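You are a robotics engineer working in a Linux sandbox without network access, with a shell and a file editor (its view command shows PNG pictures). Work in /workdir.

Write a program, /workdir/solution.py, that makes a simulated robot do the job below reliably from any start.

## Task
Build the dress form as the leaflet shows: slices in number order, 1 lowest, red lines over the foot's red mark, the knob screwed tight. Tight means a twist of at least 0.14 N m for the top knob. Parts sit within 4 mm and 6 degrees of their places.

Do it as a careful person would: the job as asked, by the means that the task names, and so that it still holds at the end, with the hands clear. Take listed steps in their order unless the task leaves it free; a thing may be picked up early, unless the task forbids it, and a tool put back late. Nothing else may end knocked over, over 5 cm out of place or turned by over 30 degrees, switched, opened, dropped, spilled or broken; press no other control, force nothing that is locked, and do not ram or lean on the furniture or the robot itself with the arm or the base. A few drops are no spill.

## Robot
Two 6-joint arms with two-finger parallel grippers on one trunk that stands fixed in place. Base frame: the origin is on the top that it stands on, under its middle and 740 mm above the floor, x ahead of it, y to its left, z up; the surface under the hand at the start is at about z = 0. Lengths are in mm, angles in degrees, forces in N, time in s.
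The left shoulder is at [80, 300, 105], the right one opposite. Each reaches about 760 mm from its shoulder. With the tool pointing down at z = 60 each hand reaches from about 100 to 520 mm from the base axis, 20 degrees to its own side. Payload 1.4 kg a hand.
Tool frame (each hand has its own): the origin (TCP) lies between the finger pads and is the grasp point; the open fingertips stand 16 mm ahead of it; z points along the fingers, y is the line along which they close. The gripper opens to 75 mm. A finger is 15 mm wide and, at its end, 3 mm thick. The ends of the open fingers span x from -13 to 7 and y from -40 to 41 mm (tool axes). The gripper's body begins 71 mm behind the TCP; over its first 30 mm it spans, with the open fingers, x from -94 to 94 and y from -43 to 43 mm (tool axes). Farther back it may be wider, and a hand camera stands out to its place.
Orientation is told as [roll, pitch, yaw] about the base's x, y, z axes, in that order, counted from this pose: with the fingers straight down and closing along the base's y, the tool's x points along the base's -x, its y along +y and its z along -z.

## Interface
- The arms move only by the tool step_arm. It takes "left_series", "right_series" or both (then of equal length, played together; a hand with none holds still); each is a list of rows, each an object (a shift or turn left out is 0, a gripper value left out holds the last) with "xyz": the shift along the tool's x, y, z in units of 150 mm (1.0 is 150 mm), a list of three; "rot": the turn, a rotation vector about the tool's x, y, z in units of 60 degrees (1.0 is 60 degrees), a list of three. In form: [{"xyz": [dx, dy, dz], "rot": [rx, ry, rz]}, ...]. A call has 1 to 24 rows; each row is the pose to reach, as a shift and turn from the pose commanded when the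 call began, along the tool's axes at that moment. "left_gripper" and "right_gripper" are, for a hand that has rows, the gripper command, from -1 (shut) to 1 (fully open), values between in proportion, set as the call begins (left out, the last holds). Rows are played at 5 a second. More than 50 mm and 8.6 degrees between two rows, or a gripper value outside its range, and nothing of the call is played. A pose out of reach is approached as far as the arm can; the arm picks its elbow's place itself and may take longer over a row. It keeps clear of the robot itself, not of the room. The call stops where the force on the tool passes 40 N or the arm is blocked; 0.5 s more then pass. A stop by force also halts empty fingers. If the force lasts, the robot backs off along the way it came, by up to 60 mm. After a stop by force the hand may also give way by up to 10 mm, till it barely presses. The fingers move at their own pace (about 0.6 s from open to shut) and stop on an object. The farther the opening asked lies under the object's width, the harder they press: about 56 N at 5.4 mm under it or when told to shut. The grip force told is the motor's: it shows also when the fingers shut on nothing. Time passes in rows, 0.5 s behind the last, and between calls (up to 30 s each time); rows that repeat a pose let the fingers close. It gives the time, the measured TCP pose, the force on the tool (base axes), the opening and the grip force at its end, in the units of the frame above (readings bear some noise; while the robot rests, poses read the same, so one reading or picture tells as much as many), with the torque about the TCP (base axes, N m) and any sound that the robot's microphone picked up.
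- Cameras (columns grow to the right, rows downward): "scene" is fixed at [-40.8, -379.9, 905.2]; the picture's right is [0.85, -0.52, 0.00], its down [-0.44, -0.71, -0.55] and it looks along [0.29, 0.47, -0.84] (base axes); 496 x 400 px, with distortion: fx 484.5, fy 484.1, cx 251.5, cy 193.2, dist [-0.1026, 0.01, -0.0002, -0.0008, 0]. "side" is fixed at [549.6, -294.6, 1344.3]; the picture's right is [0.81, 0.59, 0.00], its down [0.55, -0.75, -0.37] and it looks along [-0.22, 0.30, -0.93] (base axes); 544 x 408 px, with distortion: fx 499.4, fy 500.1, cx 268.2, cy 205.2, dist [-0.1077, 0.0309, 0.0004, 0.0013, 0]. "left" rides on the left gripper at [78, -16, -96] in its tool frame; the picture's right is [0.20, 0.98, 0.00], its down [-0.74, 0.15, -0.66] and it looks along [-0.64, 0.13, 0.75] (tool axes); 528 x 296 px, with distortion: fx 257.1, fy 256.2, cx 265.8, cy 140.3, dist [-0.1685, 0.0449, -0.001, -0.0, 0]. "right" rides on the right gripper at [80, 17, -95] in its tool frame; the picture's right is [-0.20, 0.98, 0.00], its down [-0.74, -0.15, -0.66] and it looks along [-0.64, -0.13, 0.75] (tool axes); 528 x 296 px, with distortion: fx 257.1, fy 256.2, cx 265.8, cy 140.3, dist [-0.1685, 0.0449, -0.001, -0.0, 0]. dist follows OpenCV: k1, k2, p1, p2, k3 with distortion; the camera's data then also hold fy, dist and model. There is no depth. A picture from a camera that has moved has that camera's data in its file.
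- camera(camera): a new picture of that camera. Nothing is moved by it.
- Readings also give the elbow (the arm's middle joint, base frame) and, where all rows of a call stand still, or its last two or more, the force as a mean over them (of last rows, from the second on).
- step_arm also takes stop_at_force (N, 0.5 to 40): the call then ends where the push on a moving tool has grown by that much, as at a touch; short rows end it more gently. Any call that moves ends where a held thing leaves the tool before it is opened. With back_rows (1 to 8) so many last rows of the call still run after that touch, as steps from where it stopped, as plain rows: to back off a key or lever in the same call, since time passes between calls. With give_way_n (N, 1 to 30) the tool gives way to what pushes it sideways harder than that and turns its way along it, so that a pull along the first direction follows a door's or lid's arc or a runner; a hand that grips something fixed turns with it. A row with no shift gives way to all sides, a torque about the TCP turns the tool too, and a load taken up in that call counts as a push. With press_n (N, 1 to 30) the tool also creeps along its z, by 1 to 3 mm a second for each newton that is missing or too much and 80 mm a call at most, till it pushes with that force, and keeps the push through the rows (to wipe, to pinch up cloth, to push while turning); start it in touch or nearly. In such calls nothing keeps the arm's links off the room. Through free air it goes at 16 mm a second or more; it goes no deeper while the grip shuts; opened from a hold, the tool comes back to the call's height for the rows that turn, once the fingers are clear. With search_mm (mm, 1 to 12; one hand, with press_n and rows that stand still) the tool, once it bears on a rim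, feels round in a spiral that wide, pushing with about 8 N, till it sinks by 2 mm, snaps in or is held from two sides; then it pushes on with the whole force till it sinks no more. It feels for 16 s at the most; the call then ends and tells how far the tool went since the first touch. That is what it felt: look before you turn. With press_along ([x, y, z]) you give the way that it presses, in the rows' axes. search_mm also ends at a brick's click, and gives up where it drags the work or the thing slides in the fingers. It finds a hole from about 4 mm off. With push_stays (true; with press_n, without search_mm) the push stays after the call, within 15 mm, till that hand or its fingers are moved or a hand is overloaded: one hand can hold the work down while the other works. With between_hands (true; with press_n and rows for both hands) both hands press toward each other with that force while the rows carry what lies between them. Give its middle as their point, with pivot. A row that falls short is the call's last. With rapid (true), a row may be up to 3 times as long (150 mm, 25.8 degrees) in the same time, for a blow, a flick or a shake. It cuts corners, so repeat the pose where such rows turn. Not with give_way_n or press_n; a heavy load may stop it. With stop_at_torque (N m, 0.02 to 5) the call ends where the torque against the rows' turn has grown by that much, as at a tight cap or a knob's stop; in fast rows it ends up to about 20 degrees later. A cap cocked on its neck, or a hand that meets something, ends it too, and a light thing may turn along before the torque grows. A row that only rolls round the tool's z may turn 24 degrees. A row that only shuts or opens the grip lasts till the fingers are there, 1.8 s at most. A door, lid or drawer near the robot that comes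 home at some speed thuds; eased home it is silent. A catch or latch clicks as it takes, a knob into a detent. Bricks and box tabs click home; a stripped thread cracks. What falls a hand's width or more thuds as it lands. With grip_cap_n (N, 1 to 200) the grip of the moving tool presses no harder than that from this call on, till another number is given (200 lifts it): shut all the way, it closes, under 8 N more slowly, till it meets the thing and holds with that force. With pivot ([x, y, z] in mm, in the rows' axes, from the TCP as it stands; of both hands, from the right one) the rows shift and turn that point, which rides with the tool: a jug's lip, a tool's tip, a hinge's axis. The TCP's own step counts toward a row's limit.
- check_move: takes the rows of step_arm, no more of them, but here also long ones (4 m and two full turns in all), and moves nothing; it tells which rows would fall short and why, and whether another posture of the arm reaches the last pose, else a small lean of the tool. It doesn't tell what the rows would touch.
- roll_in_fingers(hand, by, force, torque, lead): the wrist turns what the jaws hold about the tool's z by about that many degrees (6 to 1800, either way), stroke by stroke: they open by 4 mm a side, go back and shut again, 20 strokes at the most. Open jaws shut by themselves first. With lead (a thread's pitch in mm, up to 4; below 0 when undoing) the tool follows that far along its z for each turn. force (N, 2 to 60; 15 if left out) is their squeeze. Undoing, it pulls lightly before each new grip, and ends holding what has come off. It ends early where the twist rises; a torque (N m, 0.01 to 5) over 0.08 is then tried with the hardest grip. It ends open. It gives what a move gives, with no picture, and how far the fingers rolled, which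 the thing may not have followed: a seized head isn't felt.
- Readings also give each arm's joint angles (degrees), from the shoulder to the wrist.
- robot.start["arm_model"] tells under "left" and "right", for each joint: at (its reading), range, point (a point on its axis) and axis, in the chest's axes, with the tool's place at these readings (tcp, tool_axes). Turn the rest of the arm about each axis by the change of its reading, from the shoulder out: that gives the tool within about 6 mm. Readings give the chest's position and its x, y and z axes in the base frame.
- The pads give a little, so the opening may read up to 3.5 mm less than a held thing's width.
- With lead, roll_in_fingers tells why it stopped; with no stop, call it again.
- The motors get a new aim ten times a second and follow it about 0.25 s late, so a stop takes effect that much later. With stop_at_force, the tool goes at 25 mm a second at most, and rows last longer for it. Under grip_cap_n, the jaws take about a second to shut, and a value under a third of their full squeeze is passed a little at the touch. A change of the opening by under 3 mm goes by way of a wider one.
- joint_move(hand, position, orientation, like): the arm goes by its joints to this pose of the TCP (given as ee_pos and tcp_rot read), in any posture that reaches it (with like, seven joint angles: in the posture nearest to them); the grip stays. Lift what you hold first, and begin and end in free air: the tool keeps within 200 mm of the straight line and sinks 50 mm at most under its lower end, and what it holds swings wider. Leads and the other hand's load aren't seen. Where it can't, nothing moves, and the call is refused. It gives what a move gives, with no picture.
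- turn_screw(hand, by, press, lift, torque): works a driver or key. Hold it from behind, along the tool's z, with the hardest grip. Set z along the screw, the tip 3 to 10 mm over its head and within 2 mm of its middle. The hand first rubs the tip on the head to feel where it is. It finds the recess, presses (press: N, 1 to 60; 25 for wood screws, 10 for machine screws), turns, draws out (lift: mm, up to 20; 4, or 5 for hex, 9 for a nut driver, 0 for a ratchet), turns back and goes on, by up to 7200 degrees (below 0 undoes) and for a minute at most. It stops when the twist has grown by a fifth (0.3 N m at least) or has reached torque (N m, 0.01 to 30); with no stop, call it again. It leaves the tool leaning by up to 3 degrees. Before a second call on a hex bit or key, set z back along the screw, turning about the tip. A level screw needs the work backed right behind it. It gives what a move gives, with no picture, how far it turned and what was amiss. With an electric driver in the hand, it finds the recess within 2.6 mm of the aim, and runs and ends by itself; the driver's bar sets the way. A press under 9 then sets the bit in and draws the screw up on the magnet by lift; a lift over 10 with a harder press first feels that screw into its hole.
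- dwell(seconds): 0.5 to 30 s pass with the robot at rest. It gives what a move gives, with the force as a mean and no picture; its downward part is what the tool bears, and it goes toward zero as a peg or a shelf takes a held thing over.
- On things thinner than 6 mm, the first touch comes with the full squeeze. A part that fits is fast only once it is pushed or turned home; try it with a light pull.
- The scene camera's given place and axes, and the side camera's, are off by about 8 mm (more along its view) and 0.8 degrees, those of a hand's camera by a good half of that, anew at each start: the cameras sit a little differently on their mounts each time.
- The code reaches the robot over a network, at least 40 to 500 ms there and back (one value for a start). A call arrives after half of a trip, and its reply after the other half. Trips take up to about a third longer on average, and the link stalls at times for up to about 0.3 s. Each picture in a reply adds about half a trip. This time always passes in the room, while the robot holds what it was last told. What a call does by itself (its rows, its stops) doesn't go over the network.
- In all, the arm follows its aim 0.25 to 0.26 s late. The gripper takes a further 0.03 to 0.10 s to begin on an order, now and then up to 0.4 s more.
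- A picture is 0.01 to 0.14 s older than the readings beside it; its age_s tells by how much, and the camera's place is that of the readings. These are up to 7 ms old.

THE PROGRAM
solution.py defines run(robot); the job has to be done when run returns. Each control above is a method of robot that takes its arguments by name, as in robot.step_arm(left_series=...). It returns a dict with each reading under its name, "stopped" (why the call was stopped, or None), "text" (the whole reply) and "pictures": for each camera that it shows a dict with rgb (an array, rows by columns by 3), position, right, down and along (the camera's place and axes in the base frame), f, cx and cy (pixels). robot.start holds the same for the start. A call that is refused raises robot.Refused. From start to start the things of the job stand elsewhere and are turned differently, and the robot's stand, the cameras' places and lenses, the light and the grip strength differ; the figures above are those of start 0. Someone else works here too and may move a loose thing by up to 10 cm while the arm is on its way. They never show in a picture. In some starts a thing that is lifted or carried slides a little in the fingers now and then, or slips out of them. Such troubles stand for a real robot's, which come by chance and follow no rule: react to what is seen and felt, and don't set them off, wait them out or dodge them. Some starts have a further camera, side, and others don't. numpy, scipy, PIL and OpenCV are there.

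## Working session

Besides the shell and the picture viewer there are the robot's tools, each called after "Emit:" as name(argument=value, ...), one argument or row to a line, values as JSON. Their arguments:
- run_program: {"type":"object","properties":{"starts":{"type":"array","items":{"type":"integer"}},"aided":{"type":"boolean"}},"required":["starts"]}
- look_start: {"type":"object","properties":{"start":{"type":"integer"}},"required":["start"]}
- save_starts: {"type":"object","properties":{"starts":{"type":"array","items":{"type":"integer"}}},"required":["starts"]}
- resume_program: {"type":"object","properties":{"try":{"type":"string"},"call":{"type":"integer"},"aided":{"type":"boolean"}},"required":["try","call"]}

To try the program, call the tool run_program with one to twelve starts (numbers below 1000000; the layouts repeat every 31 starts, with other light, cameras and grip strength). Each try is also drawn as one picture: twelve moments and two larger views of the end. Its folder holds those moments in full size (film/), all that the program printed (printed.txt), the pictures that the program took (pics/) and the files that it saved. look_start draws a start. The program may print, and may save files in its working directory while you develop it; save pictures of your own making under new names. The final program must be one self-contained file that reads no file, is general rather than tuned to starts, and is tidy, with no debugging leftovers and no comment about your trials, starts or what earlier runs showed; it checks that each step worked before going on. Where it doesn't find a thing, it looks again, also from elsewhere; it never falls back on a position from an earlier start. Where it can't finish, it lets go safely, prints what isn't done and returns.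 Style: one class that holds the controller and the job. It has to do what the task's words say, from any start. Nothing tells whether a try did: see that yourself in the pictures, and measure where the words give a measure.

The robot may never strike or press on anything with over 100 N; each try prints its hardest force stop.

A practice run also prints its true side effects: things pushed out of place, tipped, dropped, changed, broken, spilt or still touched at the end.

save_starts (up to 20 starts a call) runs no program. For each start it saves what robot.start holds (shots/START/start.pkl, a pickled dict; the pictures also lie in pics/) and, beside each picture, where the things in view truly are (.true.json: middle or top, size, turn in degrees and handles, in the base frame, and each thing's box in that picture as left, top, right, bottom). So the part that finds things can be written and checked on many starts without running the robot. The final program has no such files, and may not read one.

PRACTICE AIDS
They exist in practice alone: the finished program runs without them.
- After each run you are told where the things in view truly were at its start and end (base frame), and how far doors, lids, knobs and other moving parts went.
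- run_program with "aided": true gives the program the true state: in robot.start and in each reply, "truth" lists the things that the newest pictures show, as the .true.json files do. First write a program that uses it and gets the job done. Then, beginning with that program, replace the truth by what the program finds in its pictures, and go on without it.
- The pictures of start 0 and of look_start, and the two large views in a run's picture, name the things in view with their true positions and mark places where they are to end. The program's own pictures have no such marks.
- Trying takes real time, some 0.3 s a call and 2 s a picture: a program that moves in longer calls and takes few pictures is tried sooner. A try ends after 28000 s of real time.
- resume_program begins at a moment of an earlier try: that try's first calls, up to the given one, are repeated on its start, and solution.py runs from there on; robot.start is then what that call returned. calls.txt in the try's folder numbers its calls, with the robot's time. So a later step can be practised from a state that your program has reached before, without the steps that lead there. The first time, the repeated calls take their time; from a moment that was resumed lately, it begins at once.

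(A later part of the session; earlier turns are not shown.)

```bash
cd /workdir; cat build.py; cat d1.py; cat d3.py; cat dbg.py; cat ed.py; cat lg.py
```

```text
import sys,glob
s=''.join(open(p).read() for p in sorted(glob.glob('src/*.py')))
if len(sys.argv)>1: s=s[:s.index('\ndef run(robot)')]+'\n'+open('dbg.py').read()+open(sys.argv[1]).read()
compile(s,'solution.py','exec'); open('solution.py','w').write(s)
def run(robot):
    B=Dbg(robot); guarded(B,B.build)
def run(robot):
    B=Dbg(robot,glob_snap); h='left'; B.builder=h; name='slice 9'; rng=np.random.default_rng(2); res={}
    def go():
        B.pick(h,name,0,20.); B.put_down(h,np.array([452.,375,108]))
        for it in range(8):
          for tip,cap in [(2,200),(2,20),(0,200),(0,20),(-3,200),(-3,20)]:
            t=B.robot.T[name]
            if t['tilt']>20: print('fell',t['tilt']); return
            TIP_HEIGHTS[name]=tip; tilt=35; turn=180 if it%2==0 or 1 else 0; off=rng.normal(0,1,2)
            def goal(back):
                p,a=B.grasp_pose(name,B.state[B.slots[name]]+np.r_[off,0],turn,tilt); return p-back*a[:,2],a
            B.travel(h,B.joints_for(h,*goal(40)),B.open_for(name)); v=B.look(h)
            B.unsettle(name,[6,6,6]); B.observe(v,name); B.observe(v,name)
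            B.slide(h,*goal(0),stride=8); B.settle(h,*goal(0),within=1.0); z0=B.pose(h)[0][2]
            B.grip(h,0,cap); z1=B.pose(h)[0][2]; w=B.opening(h)
            B.grip(h,0,cap); res.setdefault((tip,cap),[]).append('%.1f/%.1f>%.1f/%.1f'%(z1-z0,w,B.pose(h)[0][2]-z0,B.opening(h)))
            B.grip(h,B.open_for(name)); B.back_off(h)
    guarded(B,go)
    for k in res: print(k,*res[k])
glob_snap='/workdir/runs/022_start39/snap_set_foot_57.pkl'
import pickle,time,traceback,os,json
np.set_printoptions(precision=1,suppress=True,linewidth=200)
NM={'dress form foot':'foot','turned stem':'stem','hem plate':'hem plate','pale neck':'neck','brass collar':'collar','top knob':'knob'}
NM.update({f'number {w} slice':f'slice {i+1}' for i,w in enumerate('one two three four five six seven eight nine'.split())})
class Tap:
    def __init__(s,r,n=0): s.r=r; s.n=n; s.start=r.start; s.Refused=r.Refused; s.T={}; s.calls=[]; s.take(r.start)
    def take(s,rep):
        for t in rep.get('truth') or []: s.T[NM.get(t['name'],t['name'])]=t
    def __getattr__(s,k):
        def f(**a):
            s.n+=1; rep=getattr(s.r,k)(**a); s.take(rep)
            s.calls.append((s.n,k,{x:y for x,y in a.items() if 'series' not in x},{x:y for x,y in rep.items() if x not in('pictures','truth')}))
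            if rep.get('stopped') or any('out of reach' in x for x in rep): s.stops=s.__dict__.get('stops',0)+1; s.stops<6 and print('  !call',s.n,str(rep.get('stopped'))[:70],[rep[x][:70] for x in rep if 'reach' in x])
            if k!='camera':
                for x in rep:
                    if 'sound' in x or 'heard' in x or 'microphone' in x: s.sounds=getattr(s,'sounds',[]) if 'sounds' in s.__dict__ else []; s.sounds.append((s.n,rep[x]))
            return rep
        return f
KEEP='snags way aim aim_lost held stacked known first_scores builder table room first_places state spread mount posture random'.split()
class Dbg(DressFormBuilder):
    verbose=0
    def __init__(s,robot,snap=None):
        s.log=[]; s.out=open('detail.txt','w')
        if snap:
            d=pickle.load(open(snap,'rb')); robot.start.setdefault('pictures',{}); robot.start['pictures']=d['pics']
        DressFormBuilder.__init__(s,Tap(robot,d['n'] if snap else 0)); s.pics={h:{k:v for k,v in robot.start['pictures'][h].items() if k!='rgb'} for h in SIDE}
        if snap: s.__dict__.update(d['vars']); s.reading=dict(d['reading'],**{k:v for k,v in robot.start.items() if k!='pictures'})
    def say(s,*a): print(s.robot.n,*a,file=s.out,flush=True)
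    def snap(s,tag): pickle.dump(dict(n=s.robot.n,pics=s.pics,reading={k:v for k,v in s.reading.items() if k!='pictures'},vars={k:getattr(s,k) for k in KEEP+[x for x in getattr(s,'more',[])] if hasattr(s,k)}),open('snap_%s_%d.pkl'%(tag.replace(' ',''),s.robot.n),'wb'))
    def look(s,hand):
        v=DressFormBuilder.look(s,hand); import copy,sys
        s.log.append(dict(n=s.robot.n,hand=hand,by=sys._getframe(1).f_code.co_name,picture={k:x for k,x in v.picture.items() if k!='rgb'},way=v.way,opening=v.opening,state=s.state.copy(),spread=s.spread.copy(),posture=dict(s.posture),held=copy.deepcopy(s.held),known=set(s.known),stacked=list(s.stacked),truth=dict(s.robot.T)))
        return v
    def observe(s,view,name):
        f=DressFormBuilder.observe(s,view,name)
        if s.verbose: s.say('   see',name,None if f is None else 'sc %.2f ag %.2f su %.1f sh %.2f %s %s'%(f.score,f.agreement,f.surprise,f.share,f.change,'' if f.good else 'BAD'))
        return f
    def find(s,*a):
        v,s.verbose=s.verbose,0; r=DressFormBuilder.find(s,*a); s.verbose=v; s.say('find',a[0],r,s.state[s.slots[a[0]]],s.first_scores.get(a[0])); return r
    def measure_load(s,view,*x):
        h=view.hand; p0,a0=s.load_pose(h); f=DressFormBuilder.measure_load(s,view,*x); p,a=s.load_pose(h); t=s.robot.T.get(s.held[h].name); A=s.pose(h)[1]@a
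        s.say('   load sc %.2f ag %.2f'%(f.score,f.agreement),'moved',p-p0,to_rotvec(a@a0.T),'tilt %.1f'%np.degrees(np.arccos(A[2,2])),'true',t and t['tilt'],'w %.1f'%s.opening(h)); return f
    def play(s,h,*a,**k):
        ok=DressFormBuilder.play(s,h,*a,**k); s.robot.calls[-1][3]['aim']=s.aim[h].copy(); s.robot.calls[-1][3]['q']=s.joints(h); s.robot.calls[-1][3]['by']=(lambda f:(f.f_back if f.f_code.co_name=='follow' else f).f_code.co_name)(__import__('sys')._getframe(1)); return ok
    def pick(s,*a): s.say('pick',*a,s.state[s.slots[a[1]]]); s.picks=getattr(s,'picks',0)+1; return DressFormBuilder.pick(s,*a)
    def put_down(s,*a): s.say('put',*a); return DressFormBuilder.put_down(s,*a)
    def move_foot(s,*a): s.say('move foot',s.state[s.slots['foot']],*a[:3],a[3][0,2],a[3][-1]); return DressFormBuilder.move_foot(s,*a)
    def lower(s,height,offset):
        ok=DressFormBuilder.lower(s,height,offset); h=s.builder; held=s.held[h]; p,A=s.place('foot')
        e=(s.load_place(h)-p-height*UP)@(A@rot(2,held.yaw+held.turn)); s.say('   lower',round(height),offset,ok,e); s.blocks=getattr(s,'blocks',0)+(not ok and held.name!='knob'); return ok
    def held_gap(s):
        g=DressFormBuilder.held_gap(s); T=s.robot.T; s.say('   heldgap %.1f z %.1f'%(g,s.load_place(s.builder)[2]),'knob' in T and 'collar' in T and np.array(T['knob']['centre'])-T['collar']['centre']); return g
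    def wiggle(s,*a):
        DressFormBuilder.wiggle(s,*a); s.say('   wiggle',a,'z %.1f'%s.load_place(s.builder)[2])
    def settle(s,h,p,a,**k):
        n=s.robot.n; DressFormBuilder.settle(s,h,p,a,**k); s.say('   settle',s.robot.n-n,'%.1f'%length(s.pose(h)[0]-p))
    def knob_gap(s):
        g=DressFormBuilder.knob_gap(s); T=s.robot.T; s.say('   gap %.1f'%g,'knob' in T and (T['knob']['centre'],T['knob']['yaw'],T['knob']['tilt'],T['slice 9']['yaw'])); return g
    def turn_knob(s,tw,f):
        n=len(tw); r=DressFormBuilder.turn_knob(s,tw,f); s.say('stroke',f,r,tw[n:]); s.tw=tw; return r
    def explore(s):
        DressFormBuilder.explore(s); s.verbose=1; T=s.robot.T
        print('found',len(s.known),'missing',set(THINGS)-s.known,'hands',s.fit_hands(),'off',{n:int(length(s.place(n)[0][:2]-T[n]['centre'][:2])) for n in s.known if n in T and length(s.place(n)[0][:2]-T[n]['centre'][:2])>8})
    def persist(s,step,*a):
        tag=a[0] if a else step.__name__; s.snap(tag); s.say('=====',tag); s.picks=s.blocks=0
        r=DressFormBuilder.persist(s,step,*a); s.sum=getattr(s,'sum','')+' %s:%d/%d'%(tag[:2]+tag[-1],s.picks,s.blocks); return r
    def done(s):
        print('picks/blocks',getattr(s,'sum',''),'calls',s.robot.n,'t',s.reading.get('t'),'twists',getattr(s,'tw',[])[-5:])
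        pickle.dump(s.log,open('log.pkl','wb')); pickle.dump(s.robot.calls,open('calls.pkl','wb')); s.snap('end')
def guarded(B,f):
    try: f()
    except Exception: traceback.print_exc()
    finally: B.done()
def sub(f,a,b):
    f='src/'+f+'.py' if '.' not in f else f
    s=open(f).read(); assert s.count(a)==1,(f,a,s.count(a)); open(f,'w').write(s.replace(a,b))
def method(f,name,text):
    "replace a whole method"
    import re
    f='src/'+f+'.py'; s=open(f).read(); m=re.search(r'(    @staticmethod\n)?    def %s\('%name,s); assert m,name
    n=re.search(r'\n\n(?=    @|    def |    # ---|\ndef )',s[m.end():]); j=m.end()+n.start()+1 if n else len(s)
    text=text.strip('\n')
    open(f,'w').write(s[:m.start()]+(text+'\n'+s[j:] if text else s[j+1:]))
from dev import *
from PIL import Image
import copy,types
class Log:
    def __init__(s,run):
        run='runs/'+run if not run.startswith('runs') else run
        s.run=run; s.L={e['n']:e for e in pickle.load(open(run+'/log.pkl','rb'))}; s.C={c[0]:c for c in pickle.load(open(run+'/calls.pkl','rb'))}
        d=pickle.load(open(glob.glob(run+'/snap_end*')[0],'rb')); R=types.SimpleNamespace(start=dict(d['reading'],pictures=d['pics'])); R.camera=lambda camera:{'pictures':{camera:s.pic}}
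        s.B=DressFormBuilder(R); s.B.__dict__.update(d['vars']); s.off=None
    def snap(s,tag):
        d=pickle.load(open(sorted(glob.glob(s.run+'/snap_%s*'%tag))[-1],'rb')); s.B.__dict__.update(d['vars']); s.B.reading.update(d['reading']); return s.B
    def rgb(s,n):
        if s.off is None:
            F=sorted(glob.glob(s.run+'/pics/*.png'),key=lambda f:int(os.path.basename(f).split('_')[0])); s.off=dict(zip(sorted(s.L)[::-1],F[::-1]))
        return np.array(Image.open(s.off[n]).convert('RGB'))
    def view(s,n,restore=True):
        e=s.L[n]; B=s.B; h=e['hand']
        if restore:
            for k in('state','spread','posture'): setattr(B,k,copy.deepcopy(e[k]))
        for k in('held','known','stacked'): setattr(B,k,copy.deepcopy(e[k]))
        s.pic=dict(e['picture'],rgb=s.rgb(n)); B.way[h]=e['way']; B.reading.update(s.C[max(k for k in s.C if k<=n and s.C[k][1]!='camera')][3]); B.reading[h+'_grip_width']=e['opening']
        return B.look(h)
    def calls(s,a,b,h='left'):
        for n in range(a,b+1):
            _,k,arg,r=s.C[n]
            if k=='camera': print(n,'cam'); continue
            print(n,k[:5],{x.replace(h+'_',''):(round(y,2) if isinstance(y,float) else y) for x,y in arg.items() if x not in('like','position','orientation')},'t',r['t'],r[h+'_ee_pos'],r[h+'_tcp_rot'],'F',r[h+'_force'],'w',r[h+'_grip_width'],r['stopped'] or '')
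    def show(s,ns,cols=3,sc=1.0,gam=.7):
        sheet([cv2.putText(cv2.resize((255*(s.rgb(n)[...,::-1]/255.)**gam).astype(np.uint8),None,fx=sc,fy=sc),str(n),(4,16),0,.6,(0,255,255),2) for n in ns],cols)
```

```bash
cd /workdir; cat src/a_head.py src/ab_parts.py src/b_shapes.py
```

```text
"""Builds the dress form: stem, hem plate, slices 1 to 9, neck and collar go on the rod, then the knob.

Lengths are in mm and angles in degrees. The arms' readings are some millimetres and degrees off, so
a Kalman filter learns each arm's errors, together with the places of the parts, from the edges that
the hand cameras see. All planning is done in that corrected frame.
"""
import contextlib
import itertools
from types import SimpleNamespace

import cv2
import numpy as np
from scipy import ndimage
from scipy.spatial import cKDTree
from scipy.spatial.transform import Rotation

SIDE = {"left": 1, "right": -1}
JOINT_LOW = np.array([-148., -88, 2, -88, 2, -118])
JOINT_HIGH = np.array([173., 118, 175, 88, 178, 118])
JOINT_LEVERS = np.array([7, 8, 6, 4, 3.5, 2.2])     # rough mm of motion a degree
MOST_ASTRAY = 56.0                                  # a tool farther than this from its command counts as blocked
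FINGERS_DOWN = np.diag([-1., 1, -1])
WRIST_TO_TCP = np.array([44, 0, 166.3])
UP = np.array([0., 0, 1])
FULL_OPEN = 75.0
ROOM_CORNER, ROOM_SIZE, ROOM_CELL = np.array([-96., -600, 0]), np.array([864, 1504, 400]), 8

# Joint angles that keep an arm out of the way, and those from which its camera overlooks the table.
PARKED = np.array([-60., -5, 70, 60, 90, 0])
SURVEY = np.array([
    [45, -10, 85, 76, 60, 100], [25, 5, 69, 76, 45, 95], [0, -12, 93, 76, 45, 105], [-25, 5, 73, 76, 40, 100],
    [-50, -10, 88, 76, 45, 95], [-75, 10, 68, 76, 40, 100], [-60, -5, 83, 76, 135, -105],
    [-40, 10, 65, 76, 135, -100], [-15, -10, 88, 76, 135, -100], [10, 5, 69, 76, 140, -95],
    [35, -5, 83, 76, 135, -105], [55, 10, 66, 76, 135, -100]], float)

# Spread of an arm's unknown errors, in the order of the filter's state.
ARM_ERRORS = np.concatenate([
    [0.8, 0.8, 0.8, 3.5, 3.5, 3.5],         # joint offsets
    [4.0, 4.0, 4.0, 0.5, 0.5, 0.5],         # camera mount: shift, turn
    [5.0, 5.0, 5.0, 0.7, 1.0, 0.01],        # arm base: shift, turn
    [0.01, 0.1, 0.1, 1.0, 1.0, 1.0],        # sag per N m of gravity load
    [0.12, 0.05, 0.05, 0.05, 0.05, 0.1],    # play, to the side of the last motion
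    [0.01, 0.05, 0.05, 0.15, 0.15, 0.15],   # play, to the side of the gravity load
    [0.06, 0.05, 0.05, 0.1, 0.1, 0.1],      # what is left over, which holds only near one posture
])

# The hand as balls in the tool frame: x, y, z, radius. The fingers' y counts from the pad outward.
FINGER_BALLS = np.array([[4.5, 1, 13.5, 3], [-2.5, 1, 13.5, 3], [4.5, 0.5, 5, 4], [-7, 0.5, 5, 4], [3, 0.5, -5, 6],
                         [-13, 0.5, -5, 6], [0, 1.5, -18, 9], [-19, 1.5, -18, 9], [-3, 5, -36, 13], [-25, 5, -36, 13],
                         [-5, 10, -56, 16], [-32, 10, -56, 16], [-58, 10, -64, 14]])
BODY_BALLS = np.array([[x, y, -78, 19] for x in (-7, -36, -65) for y in (-30, 0, 30)]
                      + [[-84, 0, -92, 19]] + [[-44, 0, z, 35] for z in (-110, -140, -170, -200)], float)
CAMERA_BALLS = np.array([[5, -6, -121, 11], [25, -9, -120, 11], [45, -12, -119, 11], [65, -15, -117, 11],
                         [91, -18, -110, 20]], float)

# The arms' bases with their plates, and the camera pole, as upright cylinders: x, y, radius, height.
BASE_POSTS = [(60, y + shift, radius, height) for y in (300, -300)
              for shift, radius, height in ((0, 67, 118), (-68, 55, 48), (68, 55, 48))]
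ROBOT_POSTS = BASE_POSTS + [(0, 0, 52, 50), (0, 0, 44, 68), (0, 0, 32, 125), (-3, 0, 26, 1000)]


class Trouble(Exception):
    """A step did not work."""


def rot(axis, angle):
    """Rotation matrices about x, y or z (axis 0, 1 or 2) for an array of angles."""
    angle = np.radians(angle)
    i, j = (axis + 1) % 3, (axis + 2) % 3
    matrix = np.zeros(np.shape(angle) + (3, 3))
    matrix[..., axis, axis] = 1
    matrix[..., i, i] = matrix[..., j, j] = np.cos(angle)
    matrix[..., j, i] = np.sin(angle)
    matrix[..., i, j] = -np.sin(angle)
    return matrix


def from_rotvec(vector):
    return Rotation.from_rotvec(vector, degrees=True).as_matrix()


def to_rotvec(matrix):
    return Rotation.from_matrix(matrix).as_rotvec(degrees=True)


def apply(matrix, vector):
    return (matrix @ np.asarray(vector, float)[..., None])[..., 0]


def inverse(matrix):
    return np.swapaxes(matrix, -1, -2)


def wrap(angle):
    return (angle + 180) % 360 - 180


def length(vector):
    return np.linalg.norm(vector, axis=-1)


def unit(vector):
    return vector / (length(vector)[..., None] + 1e-12)


def bearing(vector):
    return np.degrees(np.arctan2(vector[..., 1], vector[..., 0]))


def hand_axes(heading, tilt):
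    """Tool axes with a level closing line and the fingers tilted from straight down toward the heading."""
    return rot(2, heading) @ rot(1, -np.asarray(tilt)) @ FINGERS_DOWN




SLICES = [f"slice {number}" for number in range(1, 10)]
PARTS = ["stem", "hem plate"] + SLICES + ["neck", "collar", "knob"]
THINGS = ["foot"] + PARTS

# Turned things: radius and height along the outline, from the lower rim to the top's hole or middle.
PROFILES = {
    "foot": [(52, 0), (53.3, 8), (52.7, 12.2), (19.8, 13), (17, 20), (0.1, 20)],
    "stem": [(16, 0), (16, 4), (11.7, 9.2), (13, 15.8), (11.8, 24.9), (15.6, 25.9), (16, 32), (5.8, 32)],
    "hem plate": [(26.5, 0), (26.6, 9), (5.9, 9)],
    "neck": [(12.9, 0), (13.1, 18), (5.8, 18)],
    "collar": [(14.6, 0), (14.7, 9), (6, 9)],
    "knob": [(11.5, 0), (12.7, 17.5), (11, 20.4), (3.7, 25.9), (0.1, 27)],
}
# The rod: half width and height of its square shaft and lead-in, then radius and height of its round stud.
SHAFT = [(4, 20), (4, 234), (2.5, 240)]
STUD = [(2.5, 240.5), (2.5, 249.7)]
ROD_TOP = 250.0
FOOT_MARK = [(-9.7, -27.6, 13.3), (9.7, -27.6, 13.3), (0, -51.2, 13.3)]

# The torso at every half slice, from below: half length, depth to the red line's side, depth behind.
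TORSO = np.array([
    (40.9, 25.4, 27.5), (42.5, 26.7, 28.8), (43.1, 27.1, 29.7), (42.2, 27.1, 28.6), (41.2, 26.5, 28.4),
    (38.3, 25.2, 25.5), (35.1, 24.0, 23.1), (31.7, 21.8, 20.8), (29.5, 20.8, 19.7), (30.3, 21.5, 19.7),
    (31.4, 23.0, 20.7), (33.2, 26.7, 22.0), (35.5, 30.0, 22.6), (37.1, 29.0, 23.4), (38.5, 28.0, 24.3),
    (41.5, 24.2, 23.2), (43.6, 20.3, 22.3), (38.3, 17.6, 19.6), (25.2, 15.6, 16.9)])
TORSO_ROUNDNESS = 2.4
SLICE_HEIGHT = 17.0
SLICE_HOLE = 4.3

# The pen strokes of the numbers 1 to 9, which stand on both ends of a slice's top.
NUMBERS = [
    [[(-4.7, 5.2), (-0.2, 6.8), (-0.2, -6.3)], [(-4.3, -6.3), (4.5, -6.3)]],
    [[(-4.8, 3.3), (-3.8, 5.7), (-0.4, 6.7), (2.9, 5.7), (3.8, 3), (2.6, 0.5), (-3.2, -3.7), (-4.8, -6.3),
      (4.2, -6.3)]],
    [[(-4.3, 4), (-3.2, 6.2), (-0.2, 6.8), (2.8, 6), (3.8, 3.7), (2.3, 1.2), (-1, 0.5), (2.7, -0.2), (4.2, -2.8),
      (3, -5.5), (-0.2, -6.3), (-3.3, -5.7), (-4.7, -3.3)]],
    [[(2.2, -6.3), (2.2, 6.8), (-4.8, -3), (4.8, -3)]],
    [[(3.7, 6.7), (-3.5, 6.7), (-4, 0.5), (0, 1.7), (3.2, 0.3), (4.3, -2.5), (3, -5.5), (-0.2, -6.3), (-3.2, -5.7),
      (-4.5, -3.8)]],
    [[(0.2, 3.3), (-1.8, 4.7), (-4.1, 3.5), (-5.1, -0.2), (-4.1, -3.5), (-2, -4.5), (0, -3.5), (0.7, -1.3),
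      (-0.1, 0.7), (-2, 1.3), (-4.6, -0.2)], [(4, -3.8), (4, -4.3)]],
    [[(-4.5, 6.7), (4.3, 6.7), (1, 1.2), (-1, -3.3), (-1.5, -6.3)]],
    [[(0, 0.5), (3, 1.3), (4, 3.7), (3, 6), (0, 6.7), (-3, 6), (-4, 3.7), (-3, 1.3), (3.2, -0.5), (4.3, -3.2),
      (3.2, -5.8), (0, -6.5), (-3.2, -5.8), (-4.3, -3.2), (-3.2, -0.5), (0, 0.5)]],
    [[(0.3, 0.3), (-2.5, -1.3), (-4.7, -0.5), (-5.3, 1.7), (-4.5, 3.8), (-2.5, 4.7), (-0.3, 3.7), (0.5, 0.3),
      (-0.3, -3.2), (-2.5, -4.3), (-4.8, -3.2)], [(3.7, -3.5), (3.7, -4)]],
]

# A finger's sections along the tool's z: z, x of the near and the far side, inner and outer y of the near side.
FINGER = np.array([(-60, 8.5, -52, 1.4, 24), (-55.1, 8.6, -45.5, 2, 24), (-13.7, 8.7, -25.8, 0.2, 6.7),
                   (14.1, 7.6, -5.3, -0.1, 2.3)])

# Grips: how far over a part's base the fingertips end, the way in, and the tilts from straight down to try.
TIP_HEIGHTS = {"stem": 8.0, "hem plate": 1.0, "collar": 1.0}
FOOT_GRIP_HEIGHT = 215.0
FOOT_LIFT = 45.0
ROD_OPENING = 48.0
APPROACH = 60.0
ROD_TILTS = np.array([32., 35, 38, 41, 44])
ROD_TRIES = [(0, 0, 0), (0, 0, 0), (-2, 0, 0), (2, 0, 0), (0, 2, 0), (0, -2, 0), (-4, 0, 0), (4, 0, 0)]
KNOB_STARTED = 8.5   # gap to the collar under which the stud is in the knob's hole
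KNOB_STEP = 7.0
KNOB_TWIST = 0.2     # N m beyond the idle reading, well over the 0.14 that count as tight
TABLE_TILTS = np.array([-28., -18, -9, 0, 10, 20, 28, 35, 42])


class DressFormBuilder:
    """Finds the parts, plans the arms' moves and builds the dress form."""

    def __init__(self, robot):
        self.robot = robot
        self.reading = dict(robot.start)
        self.random = np.random.default_rng(0)
        self.way = {hand: np.zeros(6) for hand in SIDE}
        self.aim = {hand: self.joints(hand) for hand in SIDE}
        self.aim_lost = set()
        self.snags = {hand: [] for hand in SIDE}
        self.shapes = self.make_shapes()
        self.patterns = self.make_patterns()
        self.held = {hand: None for hand in SIDE}
        self.stacked = []
        self.known = set()
        self.first_scores = {}
        self.builder = self.table = self.room = self.first_places = None
        self.start_filter()

    # ---------------------------------------------------------------- shapes

    @staticmethod
    def mesh(rings, marks=()):
        """Faces and edges of a body given by counter-clockwise rings from below, and the edges of its marks.

        An edge has two ends, two normals, and a kind: smooth (0), sharp (1) or dark on its left (2).
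        The spans tell where the pads meet the body, for every 5 degrees of the hand's heading.
        """
        steps = np.ceil(length(np.diff(rings, axis=0)).max(1) / 4).astype(int)
        rings = np.concatenate([rings[:1] * [0, 0, 1]] + [np.linspace(low, high, count, endpoint=False)
                                                          for low, high, count in zip(rings, rings[1:], steps)]
                               + [rings[-1:], rings[-1:] * 0 + rings[-1].mean(0) - 0.01 * UP])
        ahead = np.roll(rings, -1, 1)
        faces = np.stack([rings[:-1], ahead[:-1], ahead[1:], rings[1:]], 2)
        normals = unit(np.cross(faces[:, :, 2] - faces[:, :, 0], faces[:, :, 3] - faces[:, :, 1]))
        edges = np.concatenate([np.stack([rings[1:-1], ahead[1:-1], normals[:-1], normals[1:]], 2),
                                np.stack([rings[1:-2], rings[2:-1], np.roll(normals, 1, 1)[1:-1], normals[1:-1]], 2)])
        kinds = ((edges[:, :, 2] * edges[:, :, 3]).sum(-1) < 0.7).astype(int)
        kinds[len(rings) - 3] = 1
        drawn = [np.stack([mark, np.roll(mark, -1, 0), 0 * mark + UP, 0 * mark + UP], 1) for mark in marks]
        turned = rings.reshape(-1, 3) @ rot(2, np.arange(0, 360, 5))
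        across = turned[..., 1] * (np.abs(turned[..., 0]) < 8)
        return SimpleNamespace(faces=faces.reshape(-1, 4, 3), normals=normals.reshape(-1, 3),
                               spans=np.c_[across.min(1), across.max(1)],
                               edges=np.concatenate([edges.reshape(-1, 4, 3)] + drawn),
                               kinds=np.concatenate([kinds.ravel(), np.full(sum(map(len, marks)), 2)]),
                               height=rings[..., 2].max(), radius=length(rings[..., :2]).max())

    @staticmethod
    def torso_ring(size):
        angle = np.radians(np.arange(0, 360, 6))
        circle = np.stack([np.cos(angle), np.sin(angle)], -1)
        oval = circle / ((np.abs(circle) ** TORSO_ROUNDNESS).sum(-1, keepdims=True)) ** (1 / TORSO_ROUNDNESS)
        return oval * np.where(oval < 0, size[:2], size[::2])

    @staticmethod
    def ink(number):
        """The marks on a slice's top at 10 pixels a mm, y growing with the row: 1 black, 2 red."""
        half_length, front, _ = TORSO[2 * number]
        image = np.zeros((1001, 1001), np.uint8)
        for end, stroke in itertools.product((-1, 1), NUMBERS[number - 1]):
            line = 500 + 10 * (np.array(stroke) + [end * (half_length + SLICE_HOLE) / 2, 0])
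            cv2.polylines(image, [np.round(line).astype(np.int32)], False, 1, 15 if number in (6, 9) else 20)
        hole = round(10 * SLICE_HOLE)
        image[500 - hole:501 + hole, 500 - hole:501 + hole] = 1
        image[500 - round(10 * front):410, 487:514] = 2
        return image

    def make_shapes(self):
        def level(ring, height):
            return np.c_[ring, np.full(len(ring), height)]

        shapes = {}
        for name, profile in PROFILES.items():
            circle = rot(2, np.arange(0, 360, 5 if name == "foot" else 10))[:, :2, 0]
            corners = np.array(FOOT_MARK, float)
            marks = [np.linspace(corners, np.roll(corners, -1, 0), 17)[1:-1].swapaxes(0, 1).reshape(-1, 3)]
            shapes[name] = self.mesh(np.array([level(radius * circle, z) for radius, z in profile]),
                                     marks if name == "foot" else ())
        for number, name in enumerate(SLICES, 1):
            sizes = np.vander(np.linspace(0, 2, 5), 3) @ np.polyfit(range(3), TORSO[2 * number - 2:2 * number + 1], 2)
            rings = [level(self.torso_ring(size), z) for size, z in zip(sizes, np.linspace(0, SLICE_HEIGHT, 5))]
            outlines = cv2.findContours(self.ink(number), cv2.RETR_LIST, cv2.CHAIN_APPROX_NONE)[0]
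            marks = [level(outline[::-14, 0] / 10 - 50, SLICE_HEIGHT) for outline in outlines]
            shapes[name] = self.mesh(np.array(rings + [rings[-1] * [0.05, 0.05, 1]]), marks)
            shapes[name].kinds[length(shapes[name].edges[:, 0, :2]) < 3] = 0
        circle = rot(2, np.arange(15, 360, 30))[:, :2, 0]
        square = circle / np.abs(circle).max(1, keepdims=True)
        shapes["rod"] = self.mesh(np.array([level(half * square, z - ROD_TOP) for half, z in SHAFT]
                                           + [level(radius * circle, z - ROD_TOP) for radius, z in STUD]))
        heights = shapes["rod"].edges[:, :2, 2] + ROD_TOP
        shapes["rod"].kinds[heights.max(1) > SHAFT[1][1]] = 0
        shapes["rod"].kinds[np.isclose(heights, SHAFT[1][1]).all(1)] = 1
        for side in (1, -1):
            shapes["finger", side] = self.mesh(np.array([
                level(np.array([(near, inner), (near, outer), (far, outer), (far, 0)])[::side] * [1, side], z)
                for z, near, far, inner, outer in FINGER]))
            shapes["finger", side].kinds[:] = 0
        return shapes

    @staticmethod
    def markings(colour):
        """Fine detail in brightness and in redness, from a view from above at 1.5 mm a pixel."""
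        tone = np.log(colour + 0.08)
        tone = np.dstack([tone[..., 1], 1.5 * (tone[..., 0] - tone[..., 1])])
        return np.tanh(8 * (cv2.GaussianBlur(tone, (0, 0), 0.5) - cv2.GaussianBlur(tone, (0, 0), 2)))

    def make_patterns(self):
        """Each slice's markings at every 5 degrees of yaw, and the weight of each pixel."""
        patterns, weights = [], []
        for number in range(1, 10):
            top, counted = (cv2.fillPoly(np.zeros((1001, 1001), np.uint8),
                                         [np.int32(500.5 + 10 * self.torso_ring(size))], 1)
                            for size in (TORSO[2 * number], np.maximum(TORSO[2 * number], [34, 19, 19]) - 2))
            colours = np.float32([(0.72, 0.62, 0.48), (0.9, 0.8, 0.62), (0.25, 0.22, 0.18), (0.8, 0.2, 0.15)])
            image = cv2.GaussianBlur(np.dstack([colours[top + self.ink(number)], counted]), (0, 0), 11)
            for yaw in range(0, 360, 5):
                turn = 15 * rot(2, -yaw)[:2, :2]
                small = cv2.warpAffine(image, np.c_[turn, 500 - turn @ [32, 32]], (65, 65),
                                       flags=cv2.WARP_INVERSE_MAP, borderMode=cv2.BORDER_REPLICATE)
                weights.append(np.repeat(small[..., 3].ravel(), 2))
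                pattern = self.markings(small[..., :3]).ravel()
                patterns.append(pattern * weights[-1] / np.sqrt(pattern ** 2 @ weights[-1]))
        return np.array(patterns), np.array(weights)
```

```bash
cd /workdir; cat src/c_arm.py
```

```text
    # ---------------------------------------------------------------- kinematics

    @staticmethod
    def chain(hand, q):
        """Nominal TCP, tool axes, joint centres (shoulder to wrist) and wrist link axes at joint angles q."""
        side = SIDE[hand]
        plane = rot(2, -side * q[..., 0])
        shoulder = np.array([60, 300 * side, 105]) + apply(plane, [20, 0, 0])
        elbow = shoulder + apply(plane @ rot(1, q[..., 1]), [0, 0, 264])
        fourth = elbow + apply(plane @ rot(1, q[..., 1] + q[..., 2] - 90), [245, 0, 60])
        link = plane @ rot(1, q[..., 1] + q[..., 2] + q[..., 3] - 180)
        wrist = fourth + apply(link, [0, 0, -74])
        axes = link @ rot(0, side * (q[..., 4] - 90)) @ rot(2, side * q[..., 5]) @ FINGERS_DOWN
        return wrist + apply(axes, WRIST_TO_TCP), axes, (shoulder, elbow, fourth, wrist), link

    @staticmethod
    def nominal_joints(hand, point, axes):
        """Joint angles of the nominal arm for a pose; a pose too far away gets an elbow beyond its range."""
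        side = SIDE[hand]
        wrist = point - apply(axes, WRIST_TO_TCP) - [60, 300 * side, 105]
        plane = bearing(wrist)
        turn = rot(2, -plane) @ axes @ FINGERS_DOWN
        pitch = np.arctan2(turn[..., 0, 2], turn[..., 2, 2])
        out = length(wrist[..., :2]) - 20 + 74 * np.sin(pitch)
        up = wrist[..., 2] + 74 * np.cos(pitch)
        span = np.hypot(out, up)
        upper = np.arctan2(out, up) - np.arccos(np.clip((span ** 2 + 6071) / (528 * span), -1, 1))
        fore = np.degrees(np.arctan2(60, 245) - np.arctan2(up - 264 * np.cos(upper), out - 264 * np.sin(upper)))
        upper = np.degrees(upper)
        return np.stack([-side * plane, upper, wrap(fore - upper) + 90 - 90 * (span > 513),
                         wrap(np.degrees(pitch) - fore + 90),
                         90 + side * np.degrees(np.arcsin(np.clip(-turn[..., 1, 2], -1, 1))),
                         side * np.degrees(np.arctan2(turn[..., 1, 0], turn[..., 1, 1]))], -1)

    def gravity_load(self, hand, q):
        """Rough torque of the arm's own weight about each joint, in N m."""
        side = SIDE[hand]
        point, axes, (shoulder, elbow, fourth, wrist), link = self.chain(hand, q)
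        masses = [(1.4, (shoulder + elbow) / 2), (1.0, (elbow + fourth) / 2), (0.45, fourth), (0.4, wrist),
                  (0.9, point + apply(axes, [-35, 0, -90]))]
        joints = [(shoulder, link[..., 1], 0), (elbow, link[..., 1], 1), (fourth, link[..., 1], 3),
                  (wrist, side * link[..., 0], 4), (wrist, -side * axes[..., 2], 4)]
        loads = [np.zeros(q.shape[:-1])]
        for centre, axis, first in joints:
            lever = sum(mass * (place - centre) for mass, place in masses[first:])
            loads.append(9.81e-3 * (lever[..., 0] * axis[..., 1] - lever[..., 1] * axis[..., 0]))
        return np.stack(loads, -1)

    def joint_errors(self, hand, q, errors, way=0):
        load = self.gravity_load(hand, q)
        return (errors[..., :6] + errors[..., 18:24] * load + errors[..., 24:30] * way
                + errors[..., 30:36] * np.tanh(load / 0.1) + errors[..., 36:42])

    def true_chain(self, hand, q, errors=None, way=0):
        """Like chain, but where the arm truly is when its joints read q."""
        errors = self.errors(hand) if errors is None else errors
        point, axes, centres, link = self.chain(hand, q + self.joint_errors(hand, q, errors, way))
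        base, lean = np.array([60, 300 * SIDE[hand], 0]), from_rotvec(errors[..., 15:18])
        point, *centres = [base + errors[..., 12:15] + apply(lean, p - base) for p in (point, *centres)]
        return point, lean @ axes, centres, lean @ link

    def joints_for(self, hand, point, axes):
        """The joint readings at which the tool truly has this pose."""
        errors = self.errors(hand)
        base, lean = np.array([60, 300 * SIDE[hand], 0]), from_rotvec(errors[15:18])
        q = self.nominal_joints(hand, base + apply(lean.T, point - base - errors[12:15]), lean.T @ axes)
        return q - self.joint_errors(hand, q - errors[:6], errors)

    def joint_room(self, hand, q):
        """Degrees left to the nearest limit, of the readings or of the true angles."""
        true = q + self.joint_errors(hand, q, self.errors(hand))
        return np.minimum(np.minimum(q, true) - JOINT_LOW, JOINT_HIGH - np.maximum(q, true)).min(-1)

    def read_pose(self, hand):
        turn = Rotation.from_euler("xyz", self.reading[hand + "_tcp_rot"], degrees=True).as_matrix()
        return np.array(self.reading[hand + "_ee_pos"], float), turn @ FINGERS_DOWN

    def joints(self, hand):
        """The joint readings, worked out from the finer pose reading unless the arm is in another posture."""
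        told = np.delete(self.reading[hand + "_joint angles"], 2)
        q = self.nominal_joints(hand, *self.read_pose(hand))
        return q if np.abs(q - told).max() < 2 else told

    def pose(self, hand):
        return self.true_chain(hand, self.joints(hand), way=self.way[hand])[:2]

    def opening(self, hand):
        return self.reading[hand + "_grip_width"]

    # ---------------------------------------------------------------- clearance and routes

    def balls(self, hand, q, opening, load=None):
        """Centres and radii of balls round the arm: fingers and load first, then hand, wrist and links."""
        point, axes, (shoulder, elbow, fourth, wrist), link = self.true_chain(hand, q)
        finger = FINGER_BALLS + [0, opening / 2, 0, 0]
        local = [finger, finger * [1, -1, 1, 1], CAMERA_BALLS * [1, SIDE[hand], 1, 1], BODY_BALLS]
        local = np.vstack(local if load is None else [load] + local)
        links = [(wrist + apply(link, [55, 0, 0]), 40), (fourth + apply(link, [55, 0, -30]), 38), (fourth, 48)]
        links += [(elbow + (fourth - elbow) * part, 42) for part in (0.8, 0.6, 0.4, 0.2)]
        links += [(shoulder + (elbow - shoulder) * part, 60 if part == 1 else 42) for part in (1, 0.8, 0.6, 0.4, 0.2)]
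        centres = np.concatenate([point[..., None, :] + local[:, :3] @ inverse(axes),
                                  np.stack([centre for centre, _ in links], -2)], -2)
        return centres, np.concatenate([local[:, 3], [radius for _, radius in links]])

    def clearance(self, hand, q, opening, load=None, skip=(), low=False, other_at=None):
        """Least gap between the arm and all else. With low, fingertips and load may come down to the table."""
        centres, radii = self.balls(hand, q, opening, load)
        tips = np.arange(len(radii)) < 2 * len(FINGER_BALLS) + (0 if load is None else len(load))
        gap = centres[..., 2] - radii + 100 * (low & tips)
        posts = self.posts(skip)
        across = np.maximum(length(centres[..., None, :2] - posts[:, :2]) - posts[:, 2], 0)
        above = np.maximum(centres[..., None, 2] - posts[:, 3], 0)
        to_posts = np.hypot(across, above) - radii[:, None]
        to_posts[..., -9:, :len(BASE_POSTS)] = np.inf
        gap = np.minimum(gap, to_posts.min(-1))
        cells = np.moveaxis((centres - ROOM_CORNER) / ROOM_CELL, -1, 0)
        gap = np.minimum(gap, ndimage.map_coordinates(self.room, cells, order=1, mode="nearest") - radii)
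        other = self.other(hand)
        far, far_radii = self.balls(other, self.joints(other) if other_at is None else other_at, FULL_OPEN)
        big = far_radii > 18
        to_other = (length(centres[..., None, :] - far[big]) - far_radii[big]).min(-1) - radii - 25
        to_self = (length(centres[..., :-9, None, :] - centres[..., None, -5:, :]) - radii[-5:]).min(-1) - radii[:-9]
        # The wrist has to stay out in front of the base's axis, where the posture is unique.
        wrist = self.chain(hand, q)[2][3] - [60, 300 * SIDE[hand], 0]
        out = apply(rot(2, SIDE[hand] * q[..., 0]), wrist)[..., 0]
        return np.min([gap.min(-1), to_other.min(-1), to_self.min(-1) - 5, out - 40, 8 * self.slack(hand, q)], 0)

    def slack(self, hand, q, sag=0):
        """How much farther the tool, sagging so far, may be from its command before the arm counts as blocked."""
        return MOST_ASTRAY - length(self.true_chain(hand, q)[0] - np.multiply.outer(sag, UP) - self.chain(hand, q)[0])

    def margin(self, hand, points, axes, opening, skip=()):
        """The least room, in mm or half degrees, along paths of poses (the last axis), the other arm parked."""
        q = self.joints_for(hand, points, axes)
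        margin = np.array(2 * self.joint_room(hand, q).min(-1) - 2)
        within = margin > -2
        reached = q[within]
        gaps = [self.clearance(hand, reached[first:first + 200], opening, None, skip, True, PARKED).min(-1)
                for first in range(0, len(reached), 200)]
        margin[within] = np.minimum(margin[within], np.concatenate(gaps + [[]]))
        for snag in self.snags[hand]:
            margin = np.minimum(margin, length((q - snag) * JOINT_LEVERS).min(-1) / 5 - 5)
        return margin - 100 * ~within

    def route(self, hand, goal, opening, load=None):
        """Joint-space corners of a free way to the goal, found by two random trees; None if there is none."""
        start = self.joints(hand)
        gaps = self.clearance(hand, np.array([start, goal]), opening, load)

        def apart(a, b):
            return length((b - a) * JOINT_LEVERS)

        def free(a, b, ample=22):
            path = np.linspace(a, b, int(apart(a, b) / 12) + 2)
            wanted = np.minimum(gaps[0] + 0.15 * apart(path, start), gaps[1] + 0.15 * apart(path, goal)) - 2
            return bool((self.clearance(hand, path, opening, load) > np.minimum(wanted, ample)).all())

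        def taut(corners):
            for _ in range(60):
                k = self.random.integers(len(corners) - 2) + 1
                before, corner, after = corners[k - 1:k + 2]
                if free(before, after) and len(corners) > 3:
                    del corners[k]
                    continue
                nearer = corner + self.random.random() * ((before + after) / 2 - corner) * self.random.integers(2, size=6)
                if free(before, nearer, 30) and free(nearer, after, 30):
                    corners[k] = nearer
            return corners[1:]

        if free(start, goal):
            return [goal]
        trees = [[[start]], [[goal]]]
        for attempt in range(1500):
            grown, met = trees[attempt % 2], trees[1 - attempt % 2]
            aim = start + (goal - start) * self.random.random() + self.random.normal(0, [20, 25, 25, 30, 25, 30])
            aim = np.clip(aim, JOINT_LOW + 12, JOINT_HIGH - 12)
            branch = min(grown, key=lambda way: apart(way[-1], aim))
            aim = branch[-1] + (aim - branch[-1]) * min(1, 250 / apart(branch[-1], aim))
            if not free(branch[-1], aim):
                continue
            grown.append(branch + [aim])
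            partner = min(met, key=lambda way: apart(way[-1], aim))
            if free(aim, partner[-1]):
                return taut((grown[-1] + partner[::-1])[::1 - 2 * (attempt % 2)])
        return None

    # ---------------------------------------------------------------- moving

    def note(self, reply):
        """Takes in a reply's readings and keeps track of the way that each joint last turned."""
        before = {hand: self.joints(hand) for hand in SIDE}
        self.reading.update(reply)
        for hand in SIDE:
            self.way[hand] = np.clip(self.way[hand] + (self.joints(hand) - before[hand]) / 0.12, -1, 1)
        return reply

    def play(self, hand, path, opening=None, **options):
        """Commands joint readings, one a row. Tells whether the arm got to the end without a stop."""
        path = np.atleast_2d(path)
        for first in range(0, len(path), 24):
            part = path[first:first + 24]
            here, here_axes = self.chain(hand, self.aim[hand])[:2]
            points, axes = self.chain(hand, part)[:2]
            rows = [{"xyz": (shift / 150).tolist(), "rot": (turn / 60).tolist()}
                    for shift, turn in zip((points - here) @ here_axes, to_rotvec(here_axes.T @ axes))]
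            grip = {} if opening is None else {hand + "_gripper": float(np.clip(opening / 37.5 - 1, -1, 1))}
            reply = self.note(self.robot.step_arm(**{hand + "_series": rows}, **grip, **options))
            if reply["stopped"] or any("out of reach" in key for key in reply):
                self.aim[hand] = self.joints(hand)
                self.aim_lost.add(hand)
                self.snags[hand].append(self.aim[hand])
                return False
            self.aim[hand] = part[-1]
            if len(part) > 1:
                last_step = part[-1] - part[-2]
                self.way[hand] = np.where(np.abs(last_step) > 0.3, np.sign(last_step), self.way[hand])
        return True

    def rows_between(self, hand, start, goal, stride):
        """Joint readings from start to goal, the tool moving by at most stride and 7 degrees a row."""
        fine = np.linspace(start, goal, 30)
        points, axes = self.chain(hand, fine)[:2]
        turns = length(to_rotvec(inverse(axes[:-1]) @ axes[1:]))
        count = 29 * max(length(np.diff(points, axis=0)).max() / stride, turns.max() / 7, np.abs(goal - start).max() / 290)
        return np.linspace(start, goal, int(count) + 2)[1:]

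    def travel(self, hand, goal, opening=None):
        """Goes to joint readings through free air."""
        for _ in range(3):
            load = self.load_balls(hand)
            corners = self.route(hand, goal, max(self.opening(hand), opening or 0), load)
            if corners and self.follow(hand, corners, 42 if load is None else 30, opening):
                if hand in self.aim_lost:
                    self.renew_aim(hand)
                return
            if self.pose(hand)[0][2] < 300:
                self.rise(hand, self.pose(hand)[0][2] + 30)
        raise Trouble(f"the {hand} arm found no free way")

    def follow(self, hand, corners, stride, opening=None):
        """Commands straight lines between joint readings, however far the arm trails. Tells whether it got through."""
        corners = [self.aim[hand], *corners]
        arrived = self.play(hand, np.vstack([self.rows_between(hand, a, b, stride)
                                             for a, b in zip(corners, corners[1:])]), opening)
        self.feel_load(hand)
        return arrived

    def trace(self, hand, points, axes, stride):
        """Commands the same motion as that through these poses, from where the tool was last sent."""
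        path = self.joints_for(hand, points, axes)
        if not self.follow(hand, path[1:] + self.aim[hand] - path[0], stride):
            raise Trouble(f"the {hand} arm was stopped")

    def renew_aim(self, hand):
        """After a stop the commanded pose is known only roughly; a joint move sets it outright."""
        point, axes = self.chain(hand, self.aim[hand])[:2]
        angles = Rotation.from_matrix(axes @ FINGERS_DOWN).as_euler("xyz", degrees=True)
        with contextlib.suppress(self.robot.Refused):
            self.note(self.robot.joint_move(hand=hand, position=point.tolist(), orientation=angles.tolist(),
                                            like=list(self.reading[hand + "_joint angles"])))
            self.aim_lost.discard(hand)

    def slide(self, hand, point, axes=None, stride=15, lag=4):
        """Moves the tool along a straight line, the command leading it by its present lag, up to so many mm."""
        here, here_axes = self.pose(hand)
        turn = np.zeros(3) if axes is None else to_rotvec(here_axes.T @ axes)
        count = int(max(length(point - here) / stride, length(turn) / 5)) + 1
        parts = np.arange(count + 1)[:, None] / count
        path = self.joints_for(hand, here + parts * (point - here), here_axes @ from_rotvec(parts * turn))
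        path += self.joints(hand) - path[0]
        if self.joint_room(hand, path[1:]).min() < -1.5:
            raise Trouble(f"a pose is out of the {hand} arm's reach")
        (sent, read), (sent_axes, read_axes) = self.chain(hand, np.array([self.aim[hand], path[0]]))[:2]
        trailing = length(np.r_[sent - read, 1.5 * to_rotvec(sent_axes @ read_axes.T), 0.01])
        way = np.clip(self.way[hand] + (path[-1] - path[max(count - 3, 0)]) / 0.3, -1, 1)
        lead = (self.aim[hand] - path[0]) * min(1, lag / trailing) + 0.12 * (way - self.way[hand])
        if not self.follow(hand, np.vstack([path[1:], path[-1]]) + lead, 40):
            raise Trouble(f"the {hand} arm was stopped")

    def settle(self, hand, point, axes, within=0.7):
        """Corrects the pose until friction leaves no more than a small error."""
        for _ in range(4):
            here, here_axes = self.pose(hand)
            if length(point - here) < within and length(to_rotvec(here_axes.T @ axes)) < 0.8:
                break
            self.slide(hand, point, axes, lag=7)

    def grip(self, hand, opening, force=200):
        """Sets the fingers, the arm at rest, and waits for them."""
        self.play(hand, [self.aim[hand]] * (4 if force == 200 else 6), opening, grip_cap_n=force)

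    def rise(self, hand, height):
        """Lifts the tool straight up, tilting it outward no more than the arm needs."""
        here, axes = self.pose(hand)
        radial = rot(2, self.radial(hand, here))
        leans = radial @ rot(1, -np.arange(70.0)) @ radial.T @ axes
        path = [self.aim[hand]]
        for z in np.linspace(here[2], height, int((height - here[2]) / 12) + 2)[1:]:
            q = self.joints_for(hand, np.r_[here[:2], z], leans)
            goal = q[np.argmax(np.minimum(self.joint_room(hand, q), np.clip((z - here[2] - 30) / 10, 0.5, 10)))]
            path.extend(self.rows_between(hand, path[-1], goal, 30))
        self.play(hand, path[1:])
        self.feel_load(hand)

    def use(self, hand):
        """Gets the other arm out of this one's way."""
        if length(self.aim[self.other(hand)] - PARKED) > 3:
            self.travel(self.other(hand), PARKED)

    @staticmethod
    def radial(hand, point):
        return bearing(point[..., :2] - [60, 300 * SIDE[hand]])

    @staticmethod
    def other(hand):
        return "left" if hand == "right" else "right"
```

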